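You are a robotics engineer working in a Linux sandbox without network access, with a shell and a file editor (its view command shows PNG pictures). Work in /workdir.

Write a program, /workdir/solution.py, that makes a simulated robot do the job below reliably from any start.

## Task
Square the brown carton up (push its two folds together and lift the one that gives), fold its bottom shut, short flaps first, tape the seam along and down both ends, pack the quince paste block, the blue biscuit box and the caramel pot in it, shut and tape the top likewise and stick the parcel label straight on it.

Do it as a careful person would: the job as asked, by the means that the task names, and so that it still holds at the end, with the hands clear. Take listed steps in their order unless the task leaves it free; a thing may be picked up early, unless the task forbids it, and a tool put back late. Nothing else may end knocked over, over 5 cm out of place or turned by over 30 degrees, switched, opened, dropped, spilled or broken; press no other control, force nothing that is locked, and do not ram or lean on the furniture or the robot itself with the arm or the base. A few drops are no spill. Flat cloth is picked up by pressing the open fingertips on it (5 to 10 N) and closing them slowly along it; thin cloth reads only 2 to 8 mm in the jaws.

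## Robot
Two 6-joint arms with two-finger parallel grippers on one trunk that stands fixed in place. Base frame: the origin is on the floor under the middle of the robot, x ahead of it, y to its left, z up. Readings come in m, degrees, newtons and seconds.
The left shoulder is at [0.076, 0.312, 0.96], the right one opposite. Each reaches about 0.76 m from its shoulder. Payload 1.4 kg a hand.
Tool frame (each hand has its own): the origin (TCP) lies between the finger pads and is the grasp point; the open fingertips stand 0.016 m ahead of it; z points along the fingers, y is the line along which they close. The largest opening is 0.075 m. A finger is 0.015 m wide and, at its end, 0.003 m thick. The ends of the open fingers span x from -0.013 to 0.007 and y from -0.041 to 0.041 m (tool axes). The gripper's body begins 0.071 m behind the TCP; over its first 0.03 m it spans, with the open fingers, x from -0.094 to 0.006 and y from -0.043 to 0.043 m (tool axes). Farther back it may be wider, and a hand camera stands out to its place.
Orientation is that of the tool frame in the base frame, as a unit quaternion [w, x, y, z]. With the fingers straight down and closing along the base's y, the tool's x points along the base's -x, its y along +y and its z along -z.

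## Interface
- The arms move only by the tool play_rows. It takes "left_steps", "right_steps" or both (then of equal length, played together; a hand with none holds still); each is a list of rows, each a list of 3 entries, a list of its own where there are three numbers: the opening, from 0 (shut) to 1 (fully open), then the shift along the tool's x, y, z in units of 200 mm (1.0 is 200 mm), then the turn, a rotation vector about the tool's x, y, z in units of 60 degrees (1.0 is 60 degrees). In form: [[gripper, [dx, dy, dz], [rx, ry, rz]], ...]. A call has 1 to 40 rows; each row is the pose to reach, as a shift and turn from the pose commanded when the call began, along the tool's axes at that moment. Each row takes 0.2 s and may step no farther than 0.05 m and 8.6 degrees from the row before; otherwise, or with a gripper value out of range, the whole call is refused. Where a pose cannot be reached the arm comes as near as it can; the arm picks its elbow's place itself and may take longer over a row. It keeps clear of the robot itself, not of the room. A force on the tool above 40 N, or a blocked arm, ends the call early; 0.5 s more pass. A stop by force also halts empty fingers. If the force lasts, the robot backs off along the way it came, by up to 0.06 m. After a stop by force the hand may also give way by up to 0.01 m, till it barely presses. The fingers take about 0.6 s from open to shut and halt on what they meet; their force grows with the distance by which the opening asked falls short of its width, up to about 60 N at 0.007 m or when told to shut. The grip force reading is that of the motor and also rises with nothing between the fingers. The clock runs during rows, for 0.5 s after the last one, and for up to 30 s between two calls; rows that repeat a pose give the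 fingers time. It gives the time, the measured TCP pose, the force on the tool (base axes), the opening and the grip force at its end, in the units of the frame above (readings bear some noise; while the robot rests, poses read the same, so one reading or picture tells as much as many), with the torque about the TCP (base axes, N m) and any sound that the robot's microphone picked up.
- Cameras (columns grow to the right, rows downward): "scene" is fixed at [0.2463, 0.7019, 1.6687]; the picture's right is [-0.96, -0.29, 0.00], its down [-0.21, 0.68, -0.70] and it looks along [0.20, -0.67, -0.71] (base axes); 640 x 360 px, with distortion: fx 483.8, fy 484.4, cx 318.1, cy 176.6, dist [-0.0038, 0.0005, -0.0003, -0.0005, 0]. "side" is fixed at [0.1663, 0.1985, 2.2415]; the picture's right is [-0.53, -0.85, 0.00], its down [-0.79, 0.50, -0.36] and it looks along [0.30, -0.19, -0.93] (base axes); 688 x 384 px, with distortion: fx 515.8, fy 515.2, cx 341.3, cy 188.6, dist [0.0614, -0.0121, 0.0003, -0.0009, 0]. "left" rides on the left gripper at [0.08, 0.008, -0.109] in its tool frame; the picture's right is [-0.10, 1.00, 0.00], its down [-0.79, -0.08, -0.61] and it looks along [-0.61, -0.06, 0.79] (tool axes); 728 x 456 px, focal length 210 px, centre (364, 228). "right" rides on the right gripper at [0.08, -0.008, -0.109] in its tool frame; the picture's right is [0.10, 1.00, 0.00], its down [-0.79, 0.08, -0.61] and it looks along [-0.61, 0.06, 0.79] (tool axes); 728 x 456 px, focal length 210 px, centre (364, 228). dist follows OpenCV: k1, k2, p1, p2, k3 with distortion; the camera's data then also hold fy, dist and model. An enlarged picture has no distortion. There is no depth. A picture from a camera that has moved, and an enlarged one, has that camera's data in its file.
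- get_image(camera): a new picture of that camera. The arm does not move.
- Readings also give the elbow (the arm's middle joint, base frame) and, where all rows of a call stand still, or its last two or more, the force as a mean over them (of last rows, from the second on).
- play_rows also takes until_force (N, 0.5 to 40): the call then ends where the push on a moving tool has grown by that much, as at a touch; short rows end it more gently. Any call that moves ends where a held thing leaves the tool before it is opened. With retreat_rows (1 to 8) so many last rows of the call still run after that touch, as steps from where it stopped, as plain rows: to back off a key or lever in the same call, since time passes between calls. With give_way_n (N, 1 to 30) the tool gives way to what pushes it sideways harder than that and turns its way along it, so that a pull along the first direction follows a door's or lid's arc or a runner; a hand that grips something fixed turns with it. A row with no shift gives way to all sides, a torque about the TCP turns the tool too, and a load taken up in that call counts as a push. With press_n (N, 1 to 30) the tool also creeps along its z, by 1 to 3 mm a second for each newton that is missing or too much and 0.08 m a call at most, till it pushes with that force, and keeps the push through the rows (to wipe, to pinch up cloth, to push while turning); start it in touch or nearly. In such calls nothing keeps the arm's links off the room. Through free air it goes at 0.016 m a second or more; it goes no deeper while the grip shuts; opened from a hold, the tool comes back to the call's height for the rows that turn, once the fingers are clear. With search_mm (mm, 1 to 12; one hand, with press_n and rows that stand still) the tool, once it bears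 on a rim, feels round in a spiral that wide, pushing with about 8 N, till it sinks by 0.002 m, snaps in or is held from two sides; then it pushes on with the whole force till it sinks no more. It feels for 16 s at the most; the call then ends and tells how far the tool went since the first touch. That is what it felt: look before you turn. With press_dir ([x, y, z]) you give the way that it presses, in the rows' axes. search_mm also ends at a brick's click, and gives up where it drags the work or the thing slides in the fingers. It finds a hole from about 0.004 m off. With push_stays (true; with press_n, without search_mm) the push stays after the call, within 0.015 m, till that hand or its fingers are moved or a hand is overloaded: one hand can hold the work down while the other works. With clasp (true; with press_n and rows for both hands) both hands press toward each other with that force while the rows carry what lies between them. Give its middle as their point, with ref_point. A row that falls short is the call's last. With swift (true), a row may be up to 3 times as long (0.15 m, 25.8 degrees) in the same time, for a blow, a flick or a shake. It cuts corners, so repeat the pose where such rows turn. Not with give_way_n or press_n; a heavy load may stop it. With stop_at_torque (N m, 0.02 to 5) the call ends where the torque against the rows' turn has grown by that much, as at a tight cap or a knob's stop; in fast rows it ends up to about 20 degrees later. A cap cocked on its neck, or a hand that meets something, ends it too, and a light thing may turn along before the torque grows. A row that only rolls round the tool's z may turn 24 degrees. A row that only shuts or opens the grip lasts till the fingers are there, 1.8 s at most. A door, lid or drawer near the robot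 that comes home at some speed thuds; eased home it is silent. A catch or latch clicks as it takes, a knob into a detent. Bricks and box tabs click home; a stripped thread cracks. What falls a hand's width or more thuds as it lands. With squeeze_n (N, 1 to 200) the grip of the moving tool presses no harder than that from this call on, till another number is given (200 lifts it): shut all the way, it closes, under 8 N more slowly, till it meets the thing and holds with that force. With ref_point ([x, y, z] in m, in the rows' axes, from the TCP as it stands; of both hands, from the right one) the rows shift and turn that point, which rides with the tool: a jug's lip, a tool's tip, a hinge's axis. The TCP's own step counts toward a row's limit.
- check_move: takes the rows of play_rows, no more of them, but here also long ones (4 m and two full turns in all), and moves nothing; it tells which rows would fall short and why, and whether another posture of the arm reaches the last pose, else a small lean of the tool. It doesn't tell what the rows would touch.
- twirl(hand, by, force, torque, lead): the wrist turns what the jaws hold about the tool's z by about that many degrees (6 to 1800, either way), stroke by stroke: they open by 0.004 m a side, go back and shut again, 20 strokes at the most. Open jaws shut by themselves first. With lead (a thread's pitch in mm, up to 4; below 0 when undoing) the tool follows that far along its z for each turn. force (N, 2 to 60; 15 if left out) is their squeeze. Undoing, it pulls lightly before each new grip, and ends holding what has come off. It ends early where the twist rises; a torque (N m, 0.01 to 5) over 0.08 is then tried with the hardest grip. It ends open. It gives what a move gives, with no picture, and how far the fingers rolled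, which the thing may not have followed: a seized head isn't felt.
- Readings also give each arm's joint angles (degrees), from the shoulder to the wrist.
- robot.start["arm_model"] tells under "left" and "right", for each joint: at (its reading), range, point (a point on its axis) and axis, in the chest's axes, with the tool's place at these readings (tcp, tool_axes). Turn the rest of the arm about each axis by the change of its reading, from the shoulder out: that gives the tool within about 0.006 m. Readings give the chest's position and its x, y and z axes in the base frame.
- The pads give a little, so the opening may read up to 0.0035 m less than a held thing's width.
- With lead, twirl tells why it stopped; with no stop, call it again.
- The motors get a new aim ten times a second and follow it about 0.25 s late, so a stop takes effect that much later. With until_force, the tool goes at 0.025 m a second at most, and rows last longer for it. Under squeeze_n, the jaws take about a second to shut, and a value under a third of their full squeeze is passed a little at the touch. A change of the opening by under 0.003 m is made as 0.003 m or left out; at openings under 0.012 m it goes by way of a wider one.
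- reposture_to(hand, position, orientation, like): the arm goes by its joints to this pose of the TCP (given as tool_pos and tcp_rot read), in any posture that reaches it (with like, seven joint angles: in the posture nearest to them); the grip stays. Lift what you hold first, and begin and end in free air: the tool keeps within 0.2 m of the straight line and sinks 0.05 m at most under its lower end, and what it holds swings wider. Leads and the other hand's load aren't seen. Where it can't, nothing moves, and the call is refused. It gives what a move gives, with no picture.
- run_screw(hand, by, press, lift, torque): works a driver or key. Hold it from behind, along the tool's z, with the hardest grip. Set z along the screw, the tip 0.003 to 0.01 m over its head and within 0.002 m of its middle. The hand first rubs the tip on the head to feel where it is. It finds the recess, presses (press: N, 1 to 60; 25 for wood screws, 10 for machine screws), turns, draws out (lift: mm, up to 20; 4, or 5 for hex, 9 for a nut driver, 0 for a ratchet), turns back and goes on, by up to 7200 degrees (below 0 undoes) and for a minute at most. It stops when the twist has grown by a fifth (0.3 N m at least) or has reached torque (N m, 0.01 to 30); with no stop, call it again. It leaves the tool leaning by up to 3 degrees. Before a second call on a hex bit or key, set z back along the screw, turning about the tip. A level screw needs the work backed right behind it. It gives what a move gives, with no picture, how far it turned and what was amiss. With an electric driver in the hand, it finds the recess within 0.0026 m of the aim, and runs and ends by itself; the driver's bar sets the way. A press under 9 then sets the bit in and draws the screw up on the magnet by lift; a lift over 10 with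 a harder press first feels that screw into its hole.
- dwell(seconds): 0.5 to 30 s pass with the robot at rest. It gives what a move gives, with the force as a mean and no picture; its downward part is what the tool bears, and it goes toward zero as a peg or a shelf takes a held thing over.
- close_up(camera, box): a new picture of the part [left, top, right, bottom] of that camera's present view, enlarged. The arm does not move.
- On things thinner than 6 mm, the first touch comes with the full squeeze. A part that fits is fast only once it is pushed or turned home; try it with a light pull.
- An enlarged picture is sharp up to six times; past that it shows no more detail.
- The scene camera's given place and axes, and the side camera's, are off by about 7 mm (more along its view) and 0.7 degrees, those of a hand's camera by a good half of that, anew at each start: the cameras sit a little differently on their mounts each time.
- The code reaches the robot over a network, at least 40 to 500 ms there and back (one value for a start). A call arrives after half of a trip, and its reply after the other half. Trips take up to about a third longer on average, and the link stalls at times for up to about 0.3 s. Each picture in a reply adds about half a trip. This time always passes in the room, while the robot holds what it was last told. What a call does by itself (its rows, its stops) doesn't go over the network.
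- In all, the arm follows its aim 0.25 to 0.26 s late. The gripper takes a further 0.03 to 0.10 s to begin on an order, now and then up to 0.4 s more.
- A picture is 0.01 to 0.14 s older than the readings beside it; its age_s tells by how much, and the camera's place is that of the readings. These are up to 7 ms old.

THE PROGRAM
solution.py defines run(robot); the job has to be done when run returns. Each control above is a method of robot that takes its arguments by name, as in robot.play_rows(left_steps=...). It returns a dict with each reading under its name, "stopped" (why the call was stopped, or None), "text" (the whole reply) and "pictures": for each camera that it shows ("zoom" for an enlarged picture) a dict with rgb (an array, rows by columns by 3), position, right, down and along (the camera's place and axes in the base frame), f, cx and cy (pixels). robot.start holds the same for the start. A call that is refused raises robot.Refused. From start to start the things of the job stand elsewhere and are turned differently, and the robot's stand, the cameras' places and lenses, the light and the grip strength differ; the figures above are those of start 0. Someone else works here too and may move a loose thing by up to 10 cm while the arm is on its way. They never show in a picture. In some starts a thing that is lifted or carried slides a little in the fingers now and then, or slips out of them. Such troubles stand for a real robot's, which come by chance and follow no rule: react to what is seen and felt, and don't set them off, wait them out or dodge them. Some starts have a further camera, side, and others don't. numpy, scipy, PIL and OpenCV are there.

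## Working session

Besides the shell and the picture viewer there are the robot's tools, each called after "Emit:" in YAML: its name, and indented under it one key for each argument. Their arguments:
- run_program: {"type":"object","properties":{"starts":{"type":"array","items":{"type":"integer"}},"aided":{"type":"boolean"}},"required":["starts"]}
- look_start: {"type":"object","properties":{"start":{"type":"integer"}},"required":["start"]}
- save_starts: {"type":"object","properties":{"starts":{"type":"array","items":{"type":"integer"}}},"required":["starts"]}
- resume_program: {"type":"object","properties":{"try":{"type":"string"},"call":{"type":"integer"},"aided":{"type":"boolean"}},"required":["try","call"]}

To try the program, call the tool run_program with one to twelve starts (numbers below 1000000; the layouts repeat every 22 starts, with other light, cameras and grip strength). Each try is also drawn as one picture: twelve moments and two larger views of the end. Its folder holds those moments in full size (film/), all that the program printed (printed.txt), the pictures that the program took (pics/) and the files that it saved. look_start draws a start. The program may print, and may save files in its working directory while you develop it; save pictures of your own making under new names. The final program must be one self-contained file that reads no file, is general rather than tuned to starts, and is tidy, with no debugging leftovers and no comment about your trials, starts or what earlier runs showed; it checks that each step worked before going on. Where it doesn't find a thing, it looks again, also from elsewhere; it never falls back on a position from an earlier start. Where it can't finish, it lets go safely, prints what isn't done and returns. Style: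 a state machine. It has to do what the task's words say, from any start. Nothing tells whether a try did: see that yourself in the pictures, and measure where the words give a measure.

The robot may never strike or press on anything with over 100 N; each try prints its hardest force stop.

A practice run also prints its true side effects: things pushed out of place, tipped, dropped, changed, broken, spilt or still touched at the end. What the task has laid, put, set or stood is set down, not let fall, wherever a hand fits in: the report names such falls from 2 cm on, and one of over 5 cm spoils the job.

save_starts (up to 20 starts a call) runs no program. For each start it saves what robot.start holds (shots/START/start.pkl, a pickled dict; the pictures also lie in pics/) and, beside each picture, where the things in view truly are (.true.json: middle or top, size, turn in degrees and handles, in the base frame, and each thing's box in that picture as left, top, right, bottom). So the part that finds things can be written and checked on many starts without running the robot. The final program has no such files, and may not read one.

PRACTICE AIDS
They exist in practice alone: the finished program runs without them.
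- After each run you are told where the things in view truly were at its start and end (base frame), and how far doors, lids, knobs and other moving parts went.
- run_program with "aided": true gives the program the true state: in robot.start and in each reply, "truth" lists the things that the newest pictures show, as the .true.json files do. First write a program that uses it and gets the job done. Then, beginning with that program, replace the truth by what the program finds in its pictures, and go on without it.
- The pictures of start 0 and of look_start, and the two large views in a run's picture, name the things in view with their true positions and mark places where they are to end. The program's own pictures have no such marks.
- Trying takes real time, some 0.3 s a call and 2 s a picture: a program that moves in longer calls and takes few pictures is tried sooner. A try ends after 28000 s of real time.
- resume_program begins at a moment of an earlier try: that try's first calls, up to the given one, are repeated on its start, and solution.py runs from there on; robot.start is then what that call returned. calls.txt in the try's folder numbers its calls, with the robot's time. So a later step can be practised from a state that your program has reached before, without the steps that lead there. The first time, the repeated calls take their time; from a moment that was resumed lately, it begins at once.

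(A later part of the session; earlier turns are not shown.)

```bash
cd /workdir/dev && cat base.py cam.py model.py gunm.py rig1.py
```

```text
import math
import re

import cv2
import numpy as np
from scipy.optimize import least_squares
from scipy.spatial.transform import Rotation

# ---------------------------------------------------------------- geometry

X, Y, Z = np.eye(3)
HANDS = ("left", "right")


def vec(*a):
    return np.array(a, float)


def unit(v):
    v = np.asarray(v, float)
    return v / np.linalg.norm(v)


def rot(axis, degrees):
    return Rotation.from_rotvec(unit(axis) * math.radians(degrees)).as_matrix()


def rotvec(R):
    return Rotation.from_matrix(R).as_rotvec()


def angle_between(A, B):
    return math.degrees(np.linalg.norm(rotvec(A[:3, :3].T @ B[:3, :3])))


def pose(p=(0, 0, 0), R=None):
    T = np.eye(4)
    T[:3, 3] = p
    if R is not None:
        T[:3, :3] = R
    return T


def inv(T):
    return pose(-T[:3, :3].T @ T[:3, 3], T[:3, :3].T)


def apply(T, p):
    return np.asarray(p, float) @ T[:3, :3].T + T[:3, 3]


def shifted(T, d):
    return pose(T[:3, 3] + d, T[:3, :3])


def turned(T, axis, degrees, about):
    R = rot(axis, degrees)
    return pose(about + R @ (T[:3, 3] - about), R @ T[:3, :3])


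def blend(A, B, s):
    R = A[:3, :3] @ Rotation.from_rotvec(s * rotvec(A[:3, :3].T @ B[:3, :3])).as_matrix()
    return pose(A[:3, 3] + s * (B[:3, 3] - A[:3, 3]), R)


def aim(z, x):
    """Tool axes with the fingers along z and the camera side as near to x as can be."""
    z = unit(z)
    x = unit(x - np.dot(x, z) * z)
    return np.column_stack([x, np.cross(z, x), z])


def wrap(a, period=360.0):
    return (a + period / 2) % period - period / 2


def heading(v):
    return math.degrees(math.atan2(v[1], v[0]))


def toward(degrees):
    return vec(math.cos(math.radians(degrees)), math.sin(math.radians(degrees)), 0)


# ---------------------------------------------------------------- arm kinematics

LIMITS = np.array([[-148, 173], [-88, 118], [2, 175], [-88, 88], [2, 178], [-118, 118]], float)
UPPER_ARM = 0.264
FOREARM = (0.245, 0.06)
WRIST_LINK = 0.074
WRIST_IN_TOOL = vec(-0.044, 0, -0.1663)
TOOL_AT_ZERO = np.column_stack([-Z, Y, X])


def side_of(hand):
    return 1 if hand == "left" else -1


def arm_base(hand):
    return vec(0.06, 0.3 * side_of(hand), 0.96)


def arm_points(hand, q):
    """Shoulder, elbow, wrist joint, wrist centre and tool pose at joint angles q."""
    s = side_of(hand)
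    R = rot(Z, -s * q[0])
    shoulder = arm_base(hand) + R @ vec(0.02, 0, 0)
    R = R @ rot(Y, q[1])
    elbow = shoulder + R @ vec(0, 0, UPPER_ARM)
    R = R @ rot(Y, q[2] - 90)
    joint = elbow + R @ vec(FOREARM[0], 0, FOREARM[1])
    R = R @ rot(Y, q[3])
    wrist = joint + R @ vec(WRIST_LINK, 0, 0)
    R = R @ rot(Z, s * (q[4] - 90)) @ rot(X, -s * q[5]) @ TOOL_AT_ZERO
    return shoulder, elbow, joint, wrist, pose(wrist - R @ WRIST_IN_TOOL, R)


def forward(hand, q):
    return arm_points(hand, q)[4]


def inverse(hand, T):
    """Joint angles for a tool pose, and the room in degrees left to the nearest limit."""
    s = side_of(hand)
    w = apply(T, WRIST_IN_TOOL) - arm_base(hand)
    yaw = math.atan2(w[1], w[0])
    c, n = math.cos(yaw), math.sin(yaw)
    M = np.array([[c, n, 0], [-n, c, 0], [0, 0, 1]]) @ T[:3, :3] @ TOOL_AT_ZERO.T
    pitch = math.atan2(-M[2, 0], M[0, 0])
    swing = math.asin(max(-1.0, min(1.0, M[1, 0])))
    roll = math.atan2(-M[1, 2], M[1, 1])
    r = math.hypot(w[0], w[1]) - 0.02 - WRIST_LINK * math.cos(pitch)
    h = w[2] + WRIST_LINK * math.sin(pitch)
    fore, d = math.hypot(*FOREARM), math.hypot(r, h)
    bend = (d * d - UPPER_ARM ** 2 - fore ** 2) / (2 * UPPER_ARM * fore)
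    over = max(0.0, bend - 0.97) * 300
    bend = math.acos(max(-1.0, min(1.0, bend)))
    q2 = math.atan2(r, h) - math.atan2(fore * math.sin(bend), UPPER_ARM + fore * math.cos(bend))
    q3 = bend + math.atan2(FOREARM[1], FOREARM[0])
    q = np.degrees([-s * yaw, q2, q3, pitch - q2 - q3 + math.pi / 2, s * swing + math.pi / 2, -s * roll])
    q[3] = wrap(q[3])
    room = float(np.min(np.minimum(q - LIMITS[:, 0], LIMITS[:, 1] - q)))
    return q, min(room, q[2] - 25 - over)


def room(hand, T):
    return inverse(hand, T)[1]


def jacobian(hand, q, point):
    """Speed and spin of a point of the tool (tool frame) for each joint, per radian."""
    T = forward(hand, q)
    J = np.zeros((6, 6))
    for i in range(6):
        S = forward(hand, q + 0.01 * np.eye(6)[i])
        J[:, i] = np.r_[apply(S, point) - apply(T, point), rotvec(S[:3, :3] @ T[:3, :3].T)] / math.radians(0.01)
    return J


STIFFNESS = vec(80, 80, 80, 10, 10, 10)


def pushing(hand, T, force, point=(0, 0, 0.016)):
    """The command that makes the soft arm rest at T while its point pushes with this force."""
    q = inverse(hand, T)[0]
    return forward(hand, q + np.degrees(jacobian(hand, q, point)[:3].T @ force / STIFFNESS))

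# ---------------------------------------------------------------- pictures


class View:
    """A picture with its camera's place; maps between pixels and the base frame."""

    def __init__(self, picture):
        self.rgb = np.ascontiguousarray(picture["rgb"])
        axes = np.column_stack([picture["right"], picture["down"], picture["along"]])
        self.T = pose(picture["position"], Rotation.from_matrix(axes).as_matrix())
        self.f = vec(picture["f"], picture.get("fy", picture["f"]))
        self.c = vec(picture["cx"], picture["cy"]) - 0.5
        dist = picture.get("dist")
        if dist is not None:
            K = np.array([[self.f[0], 0, self.c[0]], [0, self.f[1], self.c[1]], [0, 0, 1]])
            self.rgb = cv2.undistort(self.rgb, K, np.asarray(dist, float))

    def project(self, p, T=None):
        q = apply(inv(self.T if T is None else T), p)
        return q[..., :2] / np.maximum(q[..., 2:], 1e-3) * self.f + self.c

    def ray(self, uv):
        n = (np.asarray(uv, float) - self.c) / self.f
        return np.concatenate([n, np.ones(n.shape[:-1] + (1,))], -1) @ self.T[:3, :3].T

    def on_level(self, uv, z):
        d = self.ray(uv)
        return self.T[:3, 3] + d * ((z - self.T[2, 3]) / d[..., 2:])

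# ---------------------------------------------------------------- the carton
# Carton frame: origin in the middle of the squared tube, x from bottom to top, y from the right
# wall to the left one, z from the front wall (which lies on the table at first) to the back one.

TABLE = 0.74
LONG, SHORT, HIGH, CARD = 0.21, 0.14, 0.101, 0.0035
FLAP, SLOT = 0.071, 0.004
WALLS = ("front", "left", "back", "right")
FLAPS = [(wall, end) for end in ("bottom", "top") for wall in WALLS]


def wall_frame(wall, square=90.0):
    """Middle of a wall's inner face, its direction round the tube, its outward normal and its length."""
    a = math.radians(square)
    up = vec(0, -math.cos(a), math.sin(a))
    foot = vec(0, 0, -SHORT / 2)
    if wall in ("front", "back"):
        return (foot, Y, -Z, LONG) if wall == "front" else (foot + SHORT * up, Y, Z, LONG)
    s = 1 if wall == "left" else -1
    return foot + s * LONG / 2 * Y + SHORT / 2 * up, up, s * vec(0, math.sin(a), math.cos(a)), SHORT


def flap_frame(wall, end, angle, square=90.0):
    """Middle of a flap's hinge, the hinge's direction, the way to its edge, its outer normal and its width."""
    middle, along, out, length = wall_frame(wall, square)
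    axis = X if end == "top" else -X
    hinge = middle + out * CARD / 2 + axis * (HIGH / 2 - (0 if length == LONG else 0.004))
    c, s = math.cos(math.radians(angle)), math.sin(math.radians(angle))
    return hinge, along, c * axis - s * out, c * out + s * axis, length - 2 * SLOT

# ---------------------------------------------------------------- the tape gun
# Gun frame: origin in the middle of the roller, x from the handle to the roller, y toward the blade.

ROLLER = 0.012
GUN_MIDDLE = vec(-0.1415, 0.0505, 0)


def gun_grip(tilt, back=0.205):
    """The tool's pose in the gun frame."""
    return pose((-back, 0.0335, 0.0), aim(rot(Y, -tilt) @ -Z, -X))


def gun_at(roller, travel, rise):
    """The gun upright over its way, the handle raised from the direction of travel."""
    handle = math.cos(math.radians(rise)) * travel + math.sin(math.radians(rise)) * Z
    across = np.cross(Z, travel)
    return pose(roller, np.column_stack([-handle, np.cross(across, -handle), across]))

# ---------------------------------------------------------------- moving the arms

TIP = vec(0, 0, 0.016)


class Rig:
    """Both arms, moved by poses in the base frame."""

    def __init__(self, robot):
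        self.robot = robot
        self.now = {}
        self.note(robot.start)
        self.cmd = {h: self.tool(h) for h in HANDS}
        self.grip = {h: min(1.0, self.now[h + "_opening"] / 0.075) for h in HANDS}
        self.load = {h: None for h in HANDS}

    def note(self, reply):
        self.now.update({k: v for k, v in reply.items() if k != "pictures"})
        return reply

    def joints(self, hand):
        return np.delete(self.now[hand + "_joint angles"], 2)

    def tool(self, hand):
        return pose(self.now[hand + "_tool_pos"], forward(hand, self.joints(hand))[:3, :3])

    def force(self, hand):
        return np.array(self.now[hand + "_wrist_force"], float)

    def opening(self, hand):
        return self.now[hand + "_opening"]

    def order(self, hand, T, force=None, point=TIP):
        """The command that makes the soft arm rest at T with its load while a point of the tool pushes."""
        loads = [l for l in (self.load[hand], None if force is None else (force, point)) if l is not None]
        if not loads:
            return T
        q = inverse(hand, T)[0]
        q = q + np.degrees(sum(jacobian(hand, q, p)[:3].T @ f for f, p in loads) / STIFFNESS)
        return forward(hand, np.clip(q, LIMITS[:, 0] + 1.5, LIMITS[:, 1] - 1.5))

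    def play(self, paths, grips=None, carrying=False, widths=None, **options):
        """Plays one pose a row for each hand; returns why it was stopped, or None."""
        count = max(len(p) for p in paths.values())
        paths = {h: list(p) + [p[-1]] * (count - len(p)) for h, p in paths.items()}
        self.grip.update(grips or {})
        while count:
            rows = {h + "_steps": [self.row(h, T) for T in path[:40]] for h, path in paths.items()}
            if widths is not None:
                for part in rows.values():
                    for r, w in zip(part, widths):
                        r[0] = float(w / 0.075)
            reply = self.note(self.robot.play_rows(**rows, **options))
            stop, done = reply["stopped"], min(count, 40)
            short = [h for h in paths if any(k.startswith(h + " hand out of reach") for k in reply)]
            row = re.search(r"(?:stopped in|arm can:) row (\d+)", reply["text"])
            done = int(row.group(1)) if row else done
            for h, path in paths.items():
                self.cmd[h] = self.tool(h) if stop or h in short else path[done - 1]
            if widths is not None:
                self.grip.update({h: widths[done - 1] / 0.075 for h in paths})
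                widths = widths[min(done, count - 1):]
            if short:
                return "out of reach"
            if stop and (carrying or "left the tool" not in reply["text"] or not row):
                return stop
            rest = {h: path[min(done, count - 1):] for h, path in paths.items()}
            if done == count and not stop:
                break
            lead = self.between({h: self.cmd[h] for h in paths}, {h: path[0] for h, path in rest.items()}, 0.045, 8.0)
            paths = {h: lead[h] + rest[h][1:] for h in paths}
            count = len(paths[h])
            if widths is not None:
                widths = [widths[0]] * (count - len(widths)) + widths
        return None

    def row(self, hand, T):
        D = inv(self.cmd[hand]) @ T
        return [float(self.grip[hand]), (D[:3, 3] / 0.2).tolist(), (rotvec(D[:3, :3]) / math.radians(60)).tolist()]

    @staticmethod
    def between(at, to, step, turn):
        size = max(max(np.linalg.norm(to[h][:3, 3] - at[h][:3, 3]) / step, angle_between(at[h], to[h]) / turn) for h in at)
        n = max(1, math.ceil(size))
        return {h: [blend(at[h], to[h], (k + 1) / n) for k in range(n)] for h in at}

    def go(self, step=0.03, turn=7.0, grips=None, **ways):
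        """Moves the named hands in straight lines through their poses, keeping them in step."""
        options = {k: ways.pop(k) for k in list(ways) if k not in HANDS}
        ways = {h: [w] if isinstance(w, np.ndarray) else list(w) for h, w in ways.items()}
        paths, at = {h: [] for h in ways}, {h: self.cmd[h] for h in ways}
        for i in range(max(map(len, ways.values()))):
            to = {h: w[min(i, len(w) - 1)] for h, w in ways.items()}
            for h, part in self.between(at, to, step, turn).items():
                paths[h] += part
            at = to
        return self.play(paths, grips and {h: w / 0.075 for h, w in grips.items()}, **options)

    def swing(self, hand, *targets, step=0.04, turn=7.5):
        path, a = [], inverse(hand, self.cmd[hand])[0]
        for B in targets:
            b = inverse(hand, B)[0]
            fine = [forward(hand, a + (b - a) * s) for s in np.linspace(0, 1, 41)]
            cost = np.cumsum([0] + [max(np.linalg.norm(P[:3, 3] - Q[:3, 3]) / step, angle_between(P, Q) / turn) for P, Q in zip(fine, fine[1:])])
            n = max(1, math.ceil(cost[-1]))
            path += [forward(hand, a + (b - a) * s) for s in np.interp(np.linspace(0, cost[-1], n + 1)[1:], cost, np.linspace(0, 1, 41))]
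            a = b
        return path

    def travel(self, grips=None, **ways):
        """Moves the named hands by their joints through their poses."""
        paths = {h: self.swing(h, *([w] if isinstance(w, np.ndarray) else w)) for h, w in ways.items()}
        return self.play(paths, grips and {h: w / 0.075 for h, w in grips.items()})

    def sync(self, hand):
        """An absolute move to where the hand is, after which its commanded pose is known again."""
        q = np.clip(self.joints(hand), LIMITS[:, 0] + 3, LIMITS[:, 1] - 3)
        T = self.order(hand, forward(hand, q))
        x, y, z, w = Rotation.from_matrix(T[:3, :3]).as_quat()
        self.note(self.robot.reposture_to(hand=hand, position=T[:3, 3].tolist(), orientation=[w, x, y, z], like=np.insert(q, 2, 0).tolist()))
        self.cmd[hand] = T

    def settle(self, **goals):
        """Adds to the command what the joints' friction has left undone."""
        for _ in range(2):
            off = {h: T[:3, 3] - self.tool(h)[:3, 3] for h, T in goals.items()}
            ways = {h: shifted(self.cmd[h], d) for h, d in off.items() if 0.002 < np.linalg.norm(d) < 0.02}
            if ways:
                self.go(**ways)

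    def set_grip(self, rows=1, squeeze=None, **widths):
        options = {"squeeze_n": squeeze} if squeeze else {}
        return self.play({h: [self.cmd[h]] * rows for h in widths}, {h: w / 0.075 for h, w in widths.items()}, **options)

    def look(self, camera):
        return View(self.note(self.robot.get_image(camera=camera))["pictures"][camera])

    def zoom(self, camera, box):
        return View(self.note(self.robot.close_up(camera=camera, box=[float(b) for b in box]))["pictures"]["zoom"])
```

```bash
cd /workdir/dev && cat s1.py s2.py s3.py s4.py s5.py
```

```text
def sind(a): return math.sin(math.radians(a))
def cosd(a): return math.cos(math.radians(a))
def at_point(p, R, point=TIP): return pose(np.asarray(p, float) - R @ point, R)

def drag(rig, C, goal):
    ways = {}
    spots = {"left": vec(0, 0.04, -0.06), "right": vec(0, -0.18, -0.06)}
    def hands(F, depth):
        return {h: at_point(apply(F, p) - depth * Z, aim(-Z - 0.25 * side_of(h) * F[:3, 1], -F[:3, 1] * side_of(h) * 0 - F[:3, 0])) for h, p in spots.items()}
    rig.travel(grips={"left": 0, "right": 0}, **hands(C, -0.06))
    rig.go(step=0.015, **hands(C, 0.0))
    seq = [hands(blend(C, goal, s), 0.0) for s in np.linspace(0, 1, 6)]
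    rig.go(step=0.01, **{h: [rig.order(h, w[h], -6 * Z) for w in seq] for h in HANDS})
    rig.go(**hands(goal, -0.06))

def v_pose(C,a,half=0.028,lean=None):
    ey=C[:3,1]; ax=C[:3,0]
    hinge=apply(C,(0,-0.105,-0.07)); up=-cosd(a)*ey+sind(a)*Z
    lean=(180-a)/2 if lean is None else lean
    R=aim(sind(lean)*ey-cosd(lean)*Z,-ax)
    if a>=80:
        return pose(hinge+0.14*up+R[:,2]*((half*cosd(a/2)-0.0035)/sind(a/2)-0.016),R)
    return at_point(hinge+0.105*up-0.0035*(sind(a)*ey+cosd(a)*Z),R,vec(0,-half,0.016))

def open_up(rig, C):
    ax, ey = C[:3, 0], C[:3, 1]
    lf = apply(C, (0, 0.105, 0)); lf[2] = TABLE; rf = lf - 0.35 * ey
    RL = aim(-sind(36) * ey - cosd(36) * Z, -ax); RR = aim(sind(36) * ey - cosd(36) * Z, -ax)
    pl = vec(0, 0.003, 0.016); pr = vec(0, -0.009, 0.016)
    L = at_point(lf + 0.003 * ey, RL, pl); R = at_point(rf - 0.010 * ey, RR, pr)
    rig.travel(left=shifted(L, 0.02 * ey + 0.05 * Z), right=shifted(R, -0.02 * ey + 0.05 * Z), grips={'left': 0, 'right': 0.012})
    rig.go(step=0.015, left=shifted(L, 0.02 * ey - 0.008 * Z), right=shifted(R, -0.02 * ey - 0.008 * Z))
    rig.go(step=0.006, left=shifted(L, -0.012 * ey - 0.012 * Z), right=shifted(R, 0.012 * ey - 0.012 * Z))
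    L = rig.tool('left'); R = rig.tool('right'); status(rig, 'touch')
    seq = ((8, 0.0), (9, 0.002), (14, 0.008), (14, 0.016), (14, 0.026), (12, 0.04), (8, 0.06), (5, 0.08), (4, 0.10))
    rig.go(step=0.006, left=[rig.order('left', L, -F * ey - 4 * Z) for F, dz in seq],
           right=[rig.order('right', shifted(R, dz * Z + (0.14 - math.sqrt(0.14 ** 2 - dz ** 2)) * ey), F * ey + 0.5 * Z) for F, dz in seq])
    status(rig, 'lifted'); show_truth(rig)
    return L, R

def square_up(rig, L, R):
    C = true_carton(rig)[0]; ey = C[:3, 1]
    def on_arc(a): return shifted(R, 0.135 * (sind(a) * Z + (1 - cosd(a)) * ey))
    rig.go(step=0.01, left=rig.order('left', L, -4 * ey - 4 * Z), right=[rig.order('right', on_arc(a), 3 * (sind(a) * ey + cosd(a) * Z)) for a in (55, 65, 75, 85)])
    show_truth(rig, '85')
    rig.go(step=0.01, right=[on_arc(a) for a in (70, 55, 40, 25)] + [shifted(on_arc(25), -0.04 * ey)])
    show_truth(rig, 'rest'); C = true_carton(rig)[0]; w = wall(rig)
    P = v_pose(C, w, lean=45)
    rig.go(right=shifted(P, -0.06 * ey), grips={'right': 0.056})
    rig.go(step=0.012, right=[shifted(P, -0.02 * ey)] + [rig.order('right', v_pose(C, a, lean=45), 4 * (sind(a) * ey + cosd(a) * Z)) for a in (45, 60, 75, 88)])
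    show_truth(rig, '88')
    rig.go(step=0.01, right=rig.order('right', v_pose(C, 95), -15 * Z + 3 * ey)); status(rig, 'v'); show_truth(rig)
    mark(rig, 'v')

def over_bend(rig):
    rig.look('side'); C = true_carton(rig)[0]; ey = C[:3, 1]; ax = C[:3, 0]
    rig.go(left=[shifted(rig.tool('left'), 0.02 * ey + 0.02 * Z), shifted(rig.tool('left'), 0.1 * ey + 0.15 * Z)]); show_truth(rig, 'left off')
    def on_top(a):
        lean = np.interp(a, (95, 135), (35, 8))
        p = apply(C, (0, -0.105, -0.07)) + 0.14 * (-cosd(a) * ey + sind(a) * Z) + 0.032 * ey + 0.0035 * Z
        return at_point(p, aim(sind(lean) * ey - cosd(lean) * Z, -ax), vec(0, 0.0375, 0.016))
    def press(a): return rig.order('right', on_top(a), -np.interp(a, (95, 110, 140), (15, 11, 6)) * Z + np.interp(a, (95, 110), (3, 0)) * ey)
    for top in (138,):
        rig.go(step=0.01, right=[press(a) for a in np.linspace(100, top, 6)], grips={'right': 0.075}); status(rig, 'top', ['right']); rig.note(rig.robot.dwell(seconds=20)); show_truth(rig)
        rig.go(step=0.01, right=[rig.order('right', on_top(a), -3 * Z) for a in np.linspace(top - 8, 92, 6)]); show_truth(rig, 'back')
        rig.go(right=shifted(on_top(92), 0.05 * Z)); show_truth(rig, 'free')
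    mark(rig, 'tube')

def corners(C, bottom_open=True):
    lo = -HIGH / 2 - (FLAP if bottom_open else 0.004)
    return apply(C, [(x, y * (LONG / 2 + CARD), z * (SHORT / 2 + CARD)) for x in (lo, HIGH / 2 + FLAP) for y in (-1, 1) for z in (-1, 1)])

def quarter_turn(rig, C, e, half, end, bottom_open=True, tau=35):
    c = C[:3, 3]; ahead = np.cross(e, Z); n = (ahead - Z) / math.sqrt(2)
    def hands(F, gap):
        out = {}
        for h in HANDS:
            inward = -side_of(h) * e
            R = aim(inward * cosd(tau) + n * sind(tau), n * cosd(tau) - inward * sind(tau))
            out[h] = F @ inv(C) @ at_point(c - inward * (half + gap), R, vec(-0.008, 0, 0.016))
        return out
    def frame(s, clear):
        F = turned(C, e, 90 * s, c); F[:2, 3] += s * (np.asarray(end) - c[:2])
        return shifted(F, (TABLE + clear - corners(F, bottom_open)[:, 2].min()) * Z)
    A = hands(C, 0.03)
    print('room', [[round(room(h, hands(frame(s, 0.015), 0)[h])) for s in (0, .5, 1)] for h in HANDS])
    rig.travel(grips={h: 0.06 for h in HANDS}, **{h: shifted(T, 0.12 * Z + 0.02 * side_of(h) * e) for h, T in A.items()})
    rig.go(**A); rig.go(step=0.01, **hands(C, 0.0))
    def held(F, f=10): return {h: rig.order(h, T, -side_of(h) * f * e + 0.5 * Z) for h, T in hands(F, 0).items()}
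    rig.go(step=0.01, **held(C)); status(rig, 'clasp'); show_truth(rig)
    seq = [held(frame(s, 0.02)) for s in np.linspace(0, 1, 10)]
    rig.go(step=0.015, turn=5, **{h: [w[h] for w in seq] for h in HANDS}); status(rig, 'turned'); rig.look('side'); show_truth(rig)
    F = frame(1, -0.004)
    rig.go(step=0.008, **held(F)); show_truth(rig, 'down')
    rig.go(step=0.01, **hands(F, 0.0)); rig.go(step=0.015, **hands(F, 0.04)); show_truth(rig, 'free')
    rig.go(**{h: shifted(T, 0.06 * Z) for h, T in hands(F, 0.05).items()})

def rim_frame(C, toward_dir):
    """Middle of the upper rim, x along the seam."""
    x = C[:3, 1] * np.sign(C[:3, 1] @ toward_dir); x[2] = 0; x = unit(x)
    return pose(C[:3, 3] + HIGH / 2 * Z, np.column_stack([x, np.cross(Z, x), Z]))

def fold_short(rig, W, top=138):
    e = W[:3, 0]; ahead = np.cross(e, Z)
    def at(h, a, off=0.0):
        out = side_of(h) * e; rho = np.interp(a, (40, 135), (0.05, 0.038))
        p = W[:3, 3] + out * (LONG / 2 + CARD / 2) - 0.004 * Z + rho * (cosd(a) * Z - sind(a) * out) + (0.005 + off) * (cosd(a) * out + sind(a) * Z) - 0.022 * ahead
        lean = np.interp(a, (0, 135), (28, 18))
        return at_point(p, aim(-Z - out * sind(lean) / cosd(lean) + 0.18 * ahead, -ahead))
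    print('room', [[round(room(h, at(h, a))) for a in (0, 60, 135)] for h in HANDS])
    rig.travel(grips={h: 0 for h in HANDS}, **{h: at(h, 0, 0.04) for h in HANDS})
    rig.go(step=0.01, **{h: [rig.order(h, at(h, a), -min(a / 60, 1) * 2.5 * (cosd(a) * side_of(h) * e + sind(a) * Z)) for a in np.linspace(0, 90, 7)] for h in HANDS}); status(rig, '90'); show_truth(rig)
    rig.go(step=0.01, **{h: [rig.order(h, at(h, a), -2.5 * (cosd(a) * side_of(h) * e + sind(a) * Z)) for a in np.linspace(100, top, 4)] for h in HANDS}); status(rig, 'top'); show_truth(rig)
    save(rig.look('side'), 'short')
    rig.go(step=0.01, **{h: [at(h, a) for a in np.linspace(top - 10, 75, 5)] + [at(h, 80, 0.06)] for h in HANDS}); show_truth(rig, 'free')

def turn_over(rig, C, square, spot, seam):
    hinge = flap_frame('back', 'bottom', 0, square)[0]
    middle = vec(0, hinge[1] / 2, 0)
    z = toward(42); G = pose(hinge - 0.037 * X + 0.01 * Y, aim(z, np.cross(z, Z)))
    def hand(F, bend): return F @ turned(G, Y, bend, hinge)
    E = pose((*spot, 0.86), rot(Z, seam - 90) @ rot(Y, 90)) @ pose(-middle)
    def frame(s, clear):
        F = pose(blend(C, E, s)[:3, 3], rot(Z, s * s * wrap(seam - heading(C[:3, 1]))) @ C[:3, :3] @ rot(Y, 90 * s))
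        return shifted(F, (TABLE + clear - corners(F)[:, 2].min()) * Z)
    def bend(s): return max(18 - 90 * s, -8 * cosd(90 * s) + 1 * sind(90 * s))
    print('room', [round(room('right', hand(frame(s, 0.02), bend(s)))) for s in np.linspace(0, 1, 11)])
    P = hand(C, 18); A = shifted(P, -0.012 * Z)
    rig.travel(right=[shifted(A @ pose(-0.09 * Z), 0.12 * Z), A @ pose(-0.085 * Z)], grips={'right': 0.045})
    rig.go(step=0.015, right=A); rig.settle(right=A); status(rig, 'at', ['right']); save(rig.look('right'), 'pinch')
    rig.set_grip(rows=2, squeeze=15, right=0); rig.go(right=P); status(rig, 'pinched', ['right']); show_truth(rig)
    for part in (np.linspace(0.1, 0.5, 5), np.linspace(0.6, 1, 5)):
        rig.go(step=0.02, turn=6, right=[hand(frame(s, 0.025), bend(s)) for s in part]); rig.look('side'); show_truth(rig)
    rig.go(step=0.008, right=[hand(frame(1, 0.005), 1), hand(frame(1, -0.003), 0)]); status(rig, 'down', ['right']); show_truth(rig)
    rig.set_grip(right=0.03, rows=2); rig.go(right=rig.cmd['right'] @ pose(-0.085 * Z)); show_truth(rig, 'free')

def lean_axes(along, across, spin):
    return aim(vec(math.tan(math.radians(along)), math.tan(math.radians(across)), -1), toward(spin))

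def on_flap(out, reach, a, rho, off=0.0):
    """A point over an upper flap's outer face, and that face's normal, in the rim frame."""
    normal = cosd(a) * out + sind(a) * Z
    hinge = out * (reach / 2 + CARD / 2) - (0.004 if reach == LONG else 0) * Z
    return hinge + rho * (cosd(a) * Z - sind(a) * out) + (0.004 + off) * normal, normal

def end_axes(h, lean):
    s = side_of(h)
    return rot(X, -lean) @ aim((-s * sind(60), 0, -cosd(60)), s * X)

def play_steps(rig, steps, step=0.008, turn=4.0, **options):
    """steps: list of ({hand: pose}, width)"""
    paths, at, w0, widths = {h: [] for h in steps[0][0]}, {h: rig.cmd[h] for h in steps[0][0]}, rig.grip[next(iter(steps[0][0]))] * 0.075, []
    for to, w in steps:
        part = rig.between(at, to, step, turn); n = len(next(iter(part.values())))
        for h in part: paths[h] += part[h]
        widths += list(np.linspace(w0, w, n + 1)[1:]); at, w0 = to, w
    return rig.play(paths, widths=widths, **options)

def sandwich(h, lean, r, x=0.06):
    return at_point(-Y * (SHORT + CARD) / 2 + side_of(h) * x * X + r * (rot(X, -lean) @ Z), end_axes(h, lean), vec(0.006, 0, 0.016))

def fold_shorts(rig, W):
    Rw = W[:3, :3]
    def short(a, off=0.0, force=0.0):
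        out = {}
        for h in HANDS:
            R = end_axes(h, 15)
            p, n = on_flap(side_of(h) * X, LONG, a, np.interp(a, (0, 30, 90), (0.052, 0.058, 0.048)), off - 0.002)
            point = vec(np.interp(a, (20, 60), (-0.011, 0.006)), np.sign(R[1, 1]) * 0.039, 0.016)
            push = on_flap(side_of(h) * X, LONG, a - 15 * sind(2 * min(a, 90)), 0)[1]
            out[h] = rig.order(h, W @ at_point(p - 0.034 * Y, R, point), -force * Rw @ push, point)
        return out, 0.075
    A = short(0, 0.02)[0]
    rig.travel(grips={h: 0.075 for h in HANDS}, **{h: shifted(T, 0.06 * Z) for h, T in A.items()})
    rig.go(step=0.015, **A); rig.settle(**A); status(rig, 'at')
    play_steps(rig, [short(a, 0, np.interp(a, (0, 15, 90, 105), (2, 4.5, 5, 5.5))) for a in np.linspace(0, 105, 8)], squeeze_n=20); status(rig, 'short'); rig.look('side'); show_truth(rig)

def fold_far(rig, W, goal):
    def long(lean, w, r, force):
        return {h: rig.order(h, W @ sandwich(h, lean, r), -force * Z) for h in HANDS}, w
    play_steps(rig, [long(28, 0.035, -0.006, 5), long(44, 0.016, 0, 5)]); status(rig, 'lean'); rig.look('side'); show_truth(rig)
    play_steps(rig, [long(48, 0.012, 0.018, 0)]); rig.set_grip(left=0, right=0, rows=2, squeeze=25); status(rig, 'pinch'); rig.look('side'); show_truth(rig)
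    rig.set_grip(left=0.02)
    rig.go(step=0.015, left=[W @ sandwich('left', 40, 0.045, 0.135), shifted(W @ sandwich('left', 40, 0.045, 0.16), 0.08 * Z)]); status(rig, 'left off'); rig.look('side'); show_truth(rig)
    rig.travel(left=pose((0.35, 0.2, 1.0), aim(-Z, -X)))
    G = sandwich('right', 48, 0.018)
    rig.go(step=0.02, turn=6, right=[blend(W, goal, s) @ G for s in np.linspace(0.1, 1, 10)]); rig.settle(right=goal @ G); status(rig, 'carried'); rig.look('side'); show_truth(rig)

def carry_by_flap(rig, W, goal, side=1):
    G = pose((0, side * 0.072, 0.035), lean_axes(38, 0, 180))
    A = W @ G
    print('room', [round(room('right', blend(W, goal, s) @ G)) for s in (0, .5, 1)])
    rig.travel(right=A @ pose(-0.09 * Z), grips={'right': 0.04})
    rig.go(step=0.015, right=A); rig.settle(right=A)
    rig.set_grip(rows=2, squeeze=25, right=0); status(rig, 'pinched', ['right'])
    rig.go(step=0.02, turn=6, right=[blend(W, goal, s) @ G for s in np.linspace(0.1, 1, 10)]); rig.settle(right=goal @ G)
    rig.set_grip(right=0.03, rows=2); rig.go(right=rig.cmd['right'] @ pose(-0.09 * Z)); rig.look('side'); show_truth(rig, 'carried')

def fold_pair(rig, W, at, stages, hold, back):
    A = {h: at(h, 0, 0.015) for h in HANDS}
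    rig.travel(grips={'left': 0, 'right': 0}, **{h: shifted(T, 0.07 * Z) for h, T in A.items()})
    rig.go(step=0.015, **A); rig.settle(**A)
    for part in stages:
        rig.go(step=0.008, **{h: [at(h, a, 0, 1) for a in part] for h in HANDS}); status(rig, str(part[-1])); rig.look('side'); show_truth(rig)
    rig.note(rig.robot.dwell(seconds=hold))
    rig.go(step=0.01, **{h: [at(h, a) for a in np.linspace(stages[-1][-1] - 10, back, 5)] + [shifted(at(h, back), 0.07 * Z)] for h in HANDS}); rig.look('side'); show_truth(rig, 'free')

def fold_short(rig, W, top=118, hold=5):
    def at(h, a, off=0.0, force=0.0):
        s = side_of(h)
        R = lean_axes(-s * np.interp(a, (0, 128), (25, 7)), -20, 90 + 16 * s)
        p, n = on_flap(s * X, LONG, a, np.interp(a, (0, 30, 90), (0.052, 0.058, 0.05)), off)
        n = on_flap(s * X, LONG, a - 15 * sind(2 * min(a, 90)), 0)[1]
        return rig.order(h, W @ at_point(p, R), -force * np.interp(a, (0, 15, 90, 130), (2, 4, 5, 6)) * W[:3, :3] @ n)
    fold_pair(rig, W, at, (np.linspace(0, top, 9),), hold, 70)

def fold_long(rig, W, hold=5):
    def at(h, a, off=0.0, force=0.0):
        s = side_of(h)
        R = lean_axes(24 + 8 * s, -s * np.interp(a, (0, 90), (60, 51)), 172 - 22 * s)
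        p, n = on_flap(s * Y, SHORT, a, np.interp(a, (0, 30, 90), (0.054, 0.058, 0.05)), off)
        n = on_flap(s * Y, SHORT, a - 20 * sind(2 * min(a, 90)), 0)[1]
        return rig.order(h, W @ at_point(p + 0.01 * X, R), -force * np.interp(a, (0, 15, 90), (3, 6, 10)) * W[:3, :3] @ n)
    A = at('left', 0, 0.015)
    rig.travel(grips={'left': 0}, left=shifted(A, 0.07 * Z))
    rig.go(step=0.015, left=A); rig.settle(left=A)
    for part in ((0, 15, 30, 45), (60, 75, 92)):
        rig.go(step=0.008, left=[at('left', a, 0, 1) for a in part]); status(rig, str(part[-1])); rig.look('side'); show_truth(rig)
    save(rig.look('scene'), 'long0')
    rig.set_grip(right=0.02)
    rig.go(step=0.015, right=[W @ sandwich('right', 38, 0.045, 0.135), shifted(W @ sandwich('right', 38, 0.045, 0.14), 0.06 * Z)]); status(rig, 'right off'); rig.look('side'); show_truth(rig)
    A = at('right', 20, 0.015)
    rig.travel(grips={'right': 0}, right=shifted(A, 0.06 * Z - 0.02 * W[:3, 1]))
    rig.go(step=0.015, right=A); rig.settle(right=A)
    rig.go(step=0.008, right=[at('right', a, 0, 1) for a in (25, 45, 60, 75, 92)]); status(rig, 'both'); rig.look('side'); show_truth(rig)
    rig.note(rig.robot.dwell(seconds=hold)); save(rig.look('scene'), 'long')
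    rig.go(step=0.012, **{h: [at(h, 75), at(h, 45), shifted(at(h, 45), 0.07 * Z)] for h in HANDS}); rig.look('side'); show_truth(rig, 'free')

def fetch_gun(rig, S):
    G = gun_grip(28, 0.195); P = S @ G
    rig.travel(right=[shifted(P @ pose(-0.08 * Z), 0.08 * Z), P @ pose(-0.06 * Z)], grips={'right': 0.055})
    rig.go(step=0.015, right=P); rig.settle(right=P)
    rig.set_grip(right=0, rows=2, squeeze=200); status(rig, 'grip', ['right'])
    rig.load['right'] = (4.5 * Z, apply(inv(G), (-0.115, 0.05, 0)))
    rig.go(step=0.02, right=[rig.order('right', shifted(P, dz * Z)) for dz in (0.03, 0.2)], carrying=True)
    return G

def radial(hand, p, pitch, point=TIP):
    d = unit((p - arm_base(hand)) * (1, 1, 0))
    return at_point(p, aim(cosd(pitch) * d - sind(pitch) * Z, -Z), point)

def hold_seam(rig, W):
    corner = vec(0.006, 0, 0.016)
    def at(z, force=0): return rig.order('left', radial('left', apply(W, (-0.04, 0, z)), 52, corner), -force * Z, corner)
    rig.travel(left=[shifted(at(0.06), 0.05 * Z), at(0.06)], grips={'left': 0.066}); rig.settle(left=at(0.06))
    for z, f, w in ((0.036, 0, 0.066), (0.03, 6, 0.066), (0.02, 11, 0.062), (0.008, 15, 0.056), (0.001, 18, 0.05)):
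        play_steps(rig, [({'left': at(z, f)}, w)])
        rig.look('side'); print(z, f, 'tip', fm(1000 * apply(inv(W) @ rig.tool('left'), corner)), 'F', fm(rig.force('left'))); show_truth(rig)

def gun_state(rig, W, G, tag=''):
    S = inv(W) @ rig.tool('right') @ inv(G)
    print(tag, 'roller', fm(1000 * S[:3, 3]), 'rise %.0f' % math.degrees(math.atan2(-S[2, 0], S[0, 0])), 'axis', fm(S[:3, 2], 2), 'F', fm(W[:3, :3].T @ rig.force('right')), 'o%.1f' % (1000 * rig.opening('right')))

def gun_cmd(rig, W, G, x, z, rise, fx=0, fz=0):
    return rig.order('right', W @ gun_at((x, 0, z), -X, rise) @ G, W[:3, :3] @ vec(fx, 0, fz), inv(G)[:3, 3])

def return_gun(rig, S, G):
    P = S @ G
    rig.travel(right=rig.order('right', shifted(P, 0.16 * Z)))
    rig.go(step=0.02, right=rig.order('right', shifted(P, 0.02 * Z))); status(rig, 'over', ['right'])
    rig.load['right'] = None
    rig.go(step=0.008, right=shifted(P, -0.002 * Z)); status(rig, 'down', ['right'])
    rig.set_grip(right=0.05, rows=2); rig.go(step=0.02, right=[P @ pose(-0.06 * Z), shifted(P @ pose(-0.08 * Z), 0.08 * Z)])

class Roller:
    def __init__(self, rig, W, G):
        self.rig, self.W, self.G, self.bias = rig, W, G, np.zeros(3)
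    def place(self):
        return (inv(self.W) @ self.rig.tool('right') @ inv(self.G))[:3, 3]
    def cmd(self, x, z, rise, fx=0, fz=0):
        return self.rig.order('right', self.W @ gun_at(vec(x, 0, z) + self.bias, -X, rise) @ self.G, self.W[:3, :3] @ vec(fx, 0, fz), inv(self.G)[:3, 3])
    def to(self, x, z, rise, fx=0, fz=0, step=0.006, tries=1, gain=0.7):
        for k in range(tries):
            stop = self.rig.go(step=step, turn=3, right=self.cmd(x, z, rise, fx, fz))
            err = (vec(x, 0, z) - self.place()) * (not fx, 1, not fz)
            print('  %.0f,%.0f' % (1000 * x, 1000 * z), 'at', fm(1000 * self.place()), 'b', fm(1000 * self.bias), 'F', fm(self.W[:3, :3].T @ self.rig.force('right')), stop or '')
            self.bias = np.clip(self.bias + gain * err, -0.035, 0.035)
            if np.abs(err).max() < 0.004: break

def flip(rig, W, goal, force=6):
    """W: rim frame of the carton standing bottom up."""
    depth, half = 0.072, SHORT / 2 + CARD
    def hands(F, roll, slant, gap=0.0, push=0.0):
        out = {}
        for h in HANDS:
            s = side_of(h); k = slant if h == 'right' else 0.3 * slant
            R = aim(-s * Y + 0.3 * k * X - 0.2 * k * Z, rot(Y, roll) @ X)
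            T = F @ at_point(s * (half + gap) * Y, R, vec(-0.003, 0, 0.016))
            out[h] = rig.order(h, T, -s * push * F[:3, 1] + 0.5 * Z * (push > 0))
        return out
    def run(seq, **k): return rig.go(**k, **{h: [w[h] for w in seq] for h in HANDS})
    A, B = W @ pose(-depth * Z), goal @ pose(-depth * Z)
    def lifted(roll):
        c = [(x, z) for x in (-0.11, 0.11) for z in (depth + 0.002, depth - HIGH - FLAP)]
        low = min(z * cosd(roll) - x * sind(roll) for x, z in c)
        return pose((*B[:2, 3], TABLE - low + 0.025), B[:3, :3])
    print('room', [[round(room(h, w[h])) for h in HANDS] for w in (hands(A, 0, 1, 0.03), hands(A, 0, 1), hands(B, 0, 0), hands(lifted(90), 90, 0), hands(lifted(180), 180, 0), hands(shifted(lifted(180), -0.03 * Z), 180, 0, 0.02))])
    P = hands(A, 0, 1, 0.025)
    rig.travel(grips={h: 0.045 for h in HANDS}, **{h: shifted(T, 0.11 * Z) for h, T in P.items()})
    rig.go(**P); rig.settle(**P); status(rig, 'at')
    run([hands(A, 0, 1), hands(A, 0, 1, 0, force)], step=0.008); status(rig, 'clasp'); rig.look('side'); show_truth(rig)
    run([hands(shifted(blend(A, B, s), 0.0 * Z), 0, 1 - s, 0, force) for s in np.linspace(0.1, 1, 10)], step=0.015); status(rig, 'carried'); rig.look('side'); show_truth(rig)
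    for part in ((0, 15, 30, 45), (60, 75, 90), (105, 120, 135), (150, 165, 180)):
        run([hands(lifted(a), a, 0, 0, force) for a in part], step=0.015, turn=5); rig.look('side'); status(rig, str(part[-1])); show_truth(rig)
    D = shifted(lifted(180), -0.028 * Z)
    run([hands(D, 180, 0, 0, force)], step=0.006); rig.look('side'); show_truth(rig, 'down')
    run([hands(D, 180, 0), hands(D, 180, 0.5, 0.02)], step=0.008)
    run([hands(shifted(D, 0.16 * Z), 180, 0.5, 0.03)]); rig.look('side'); show_truth(rig, 'free')
```

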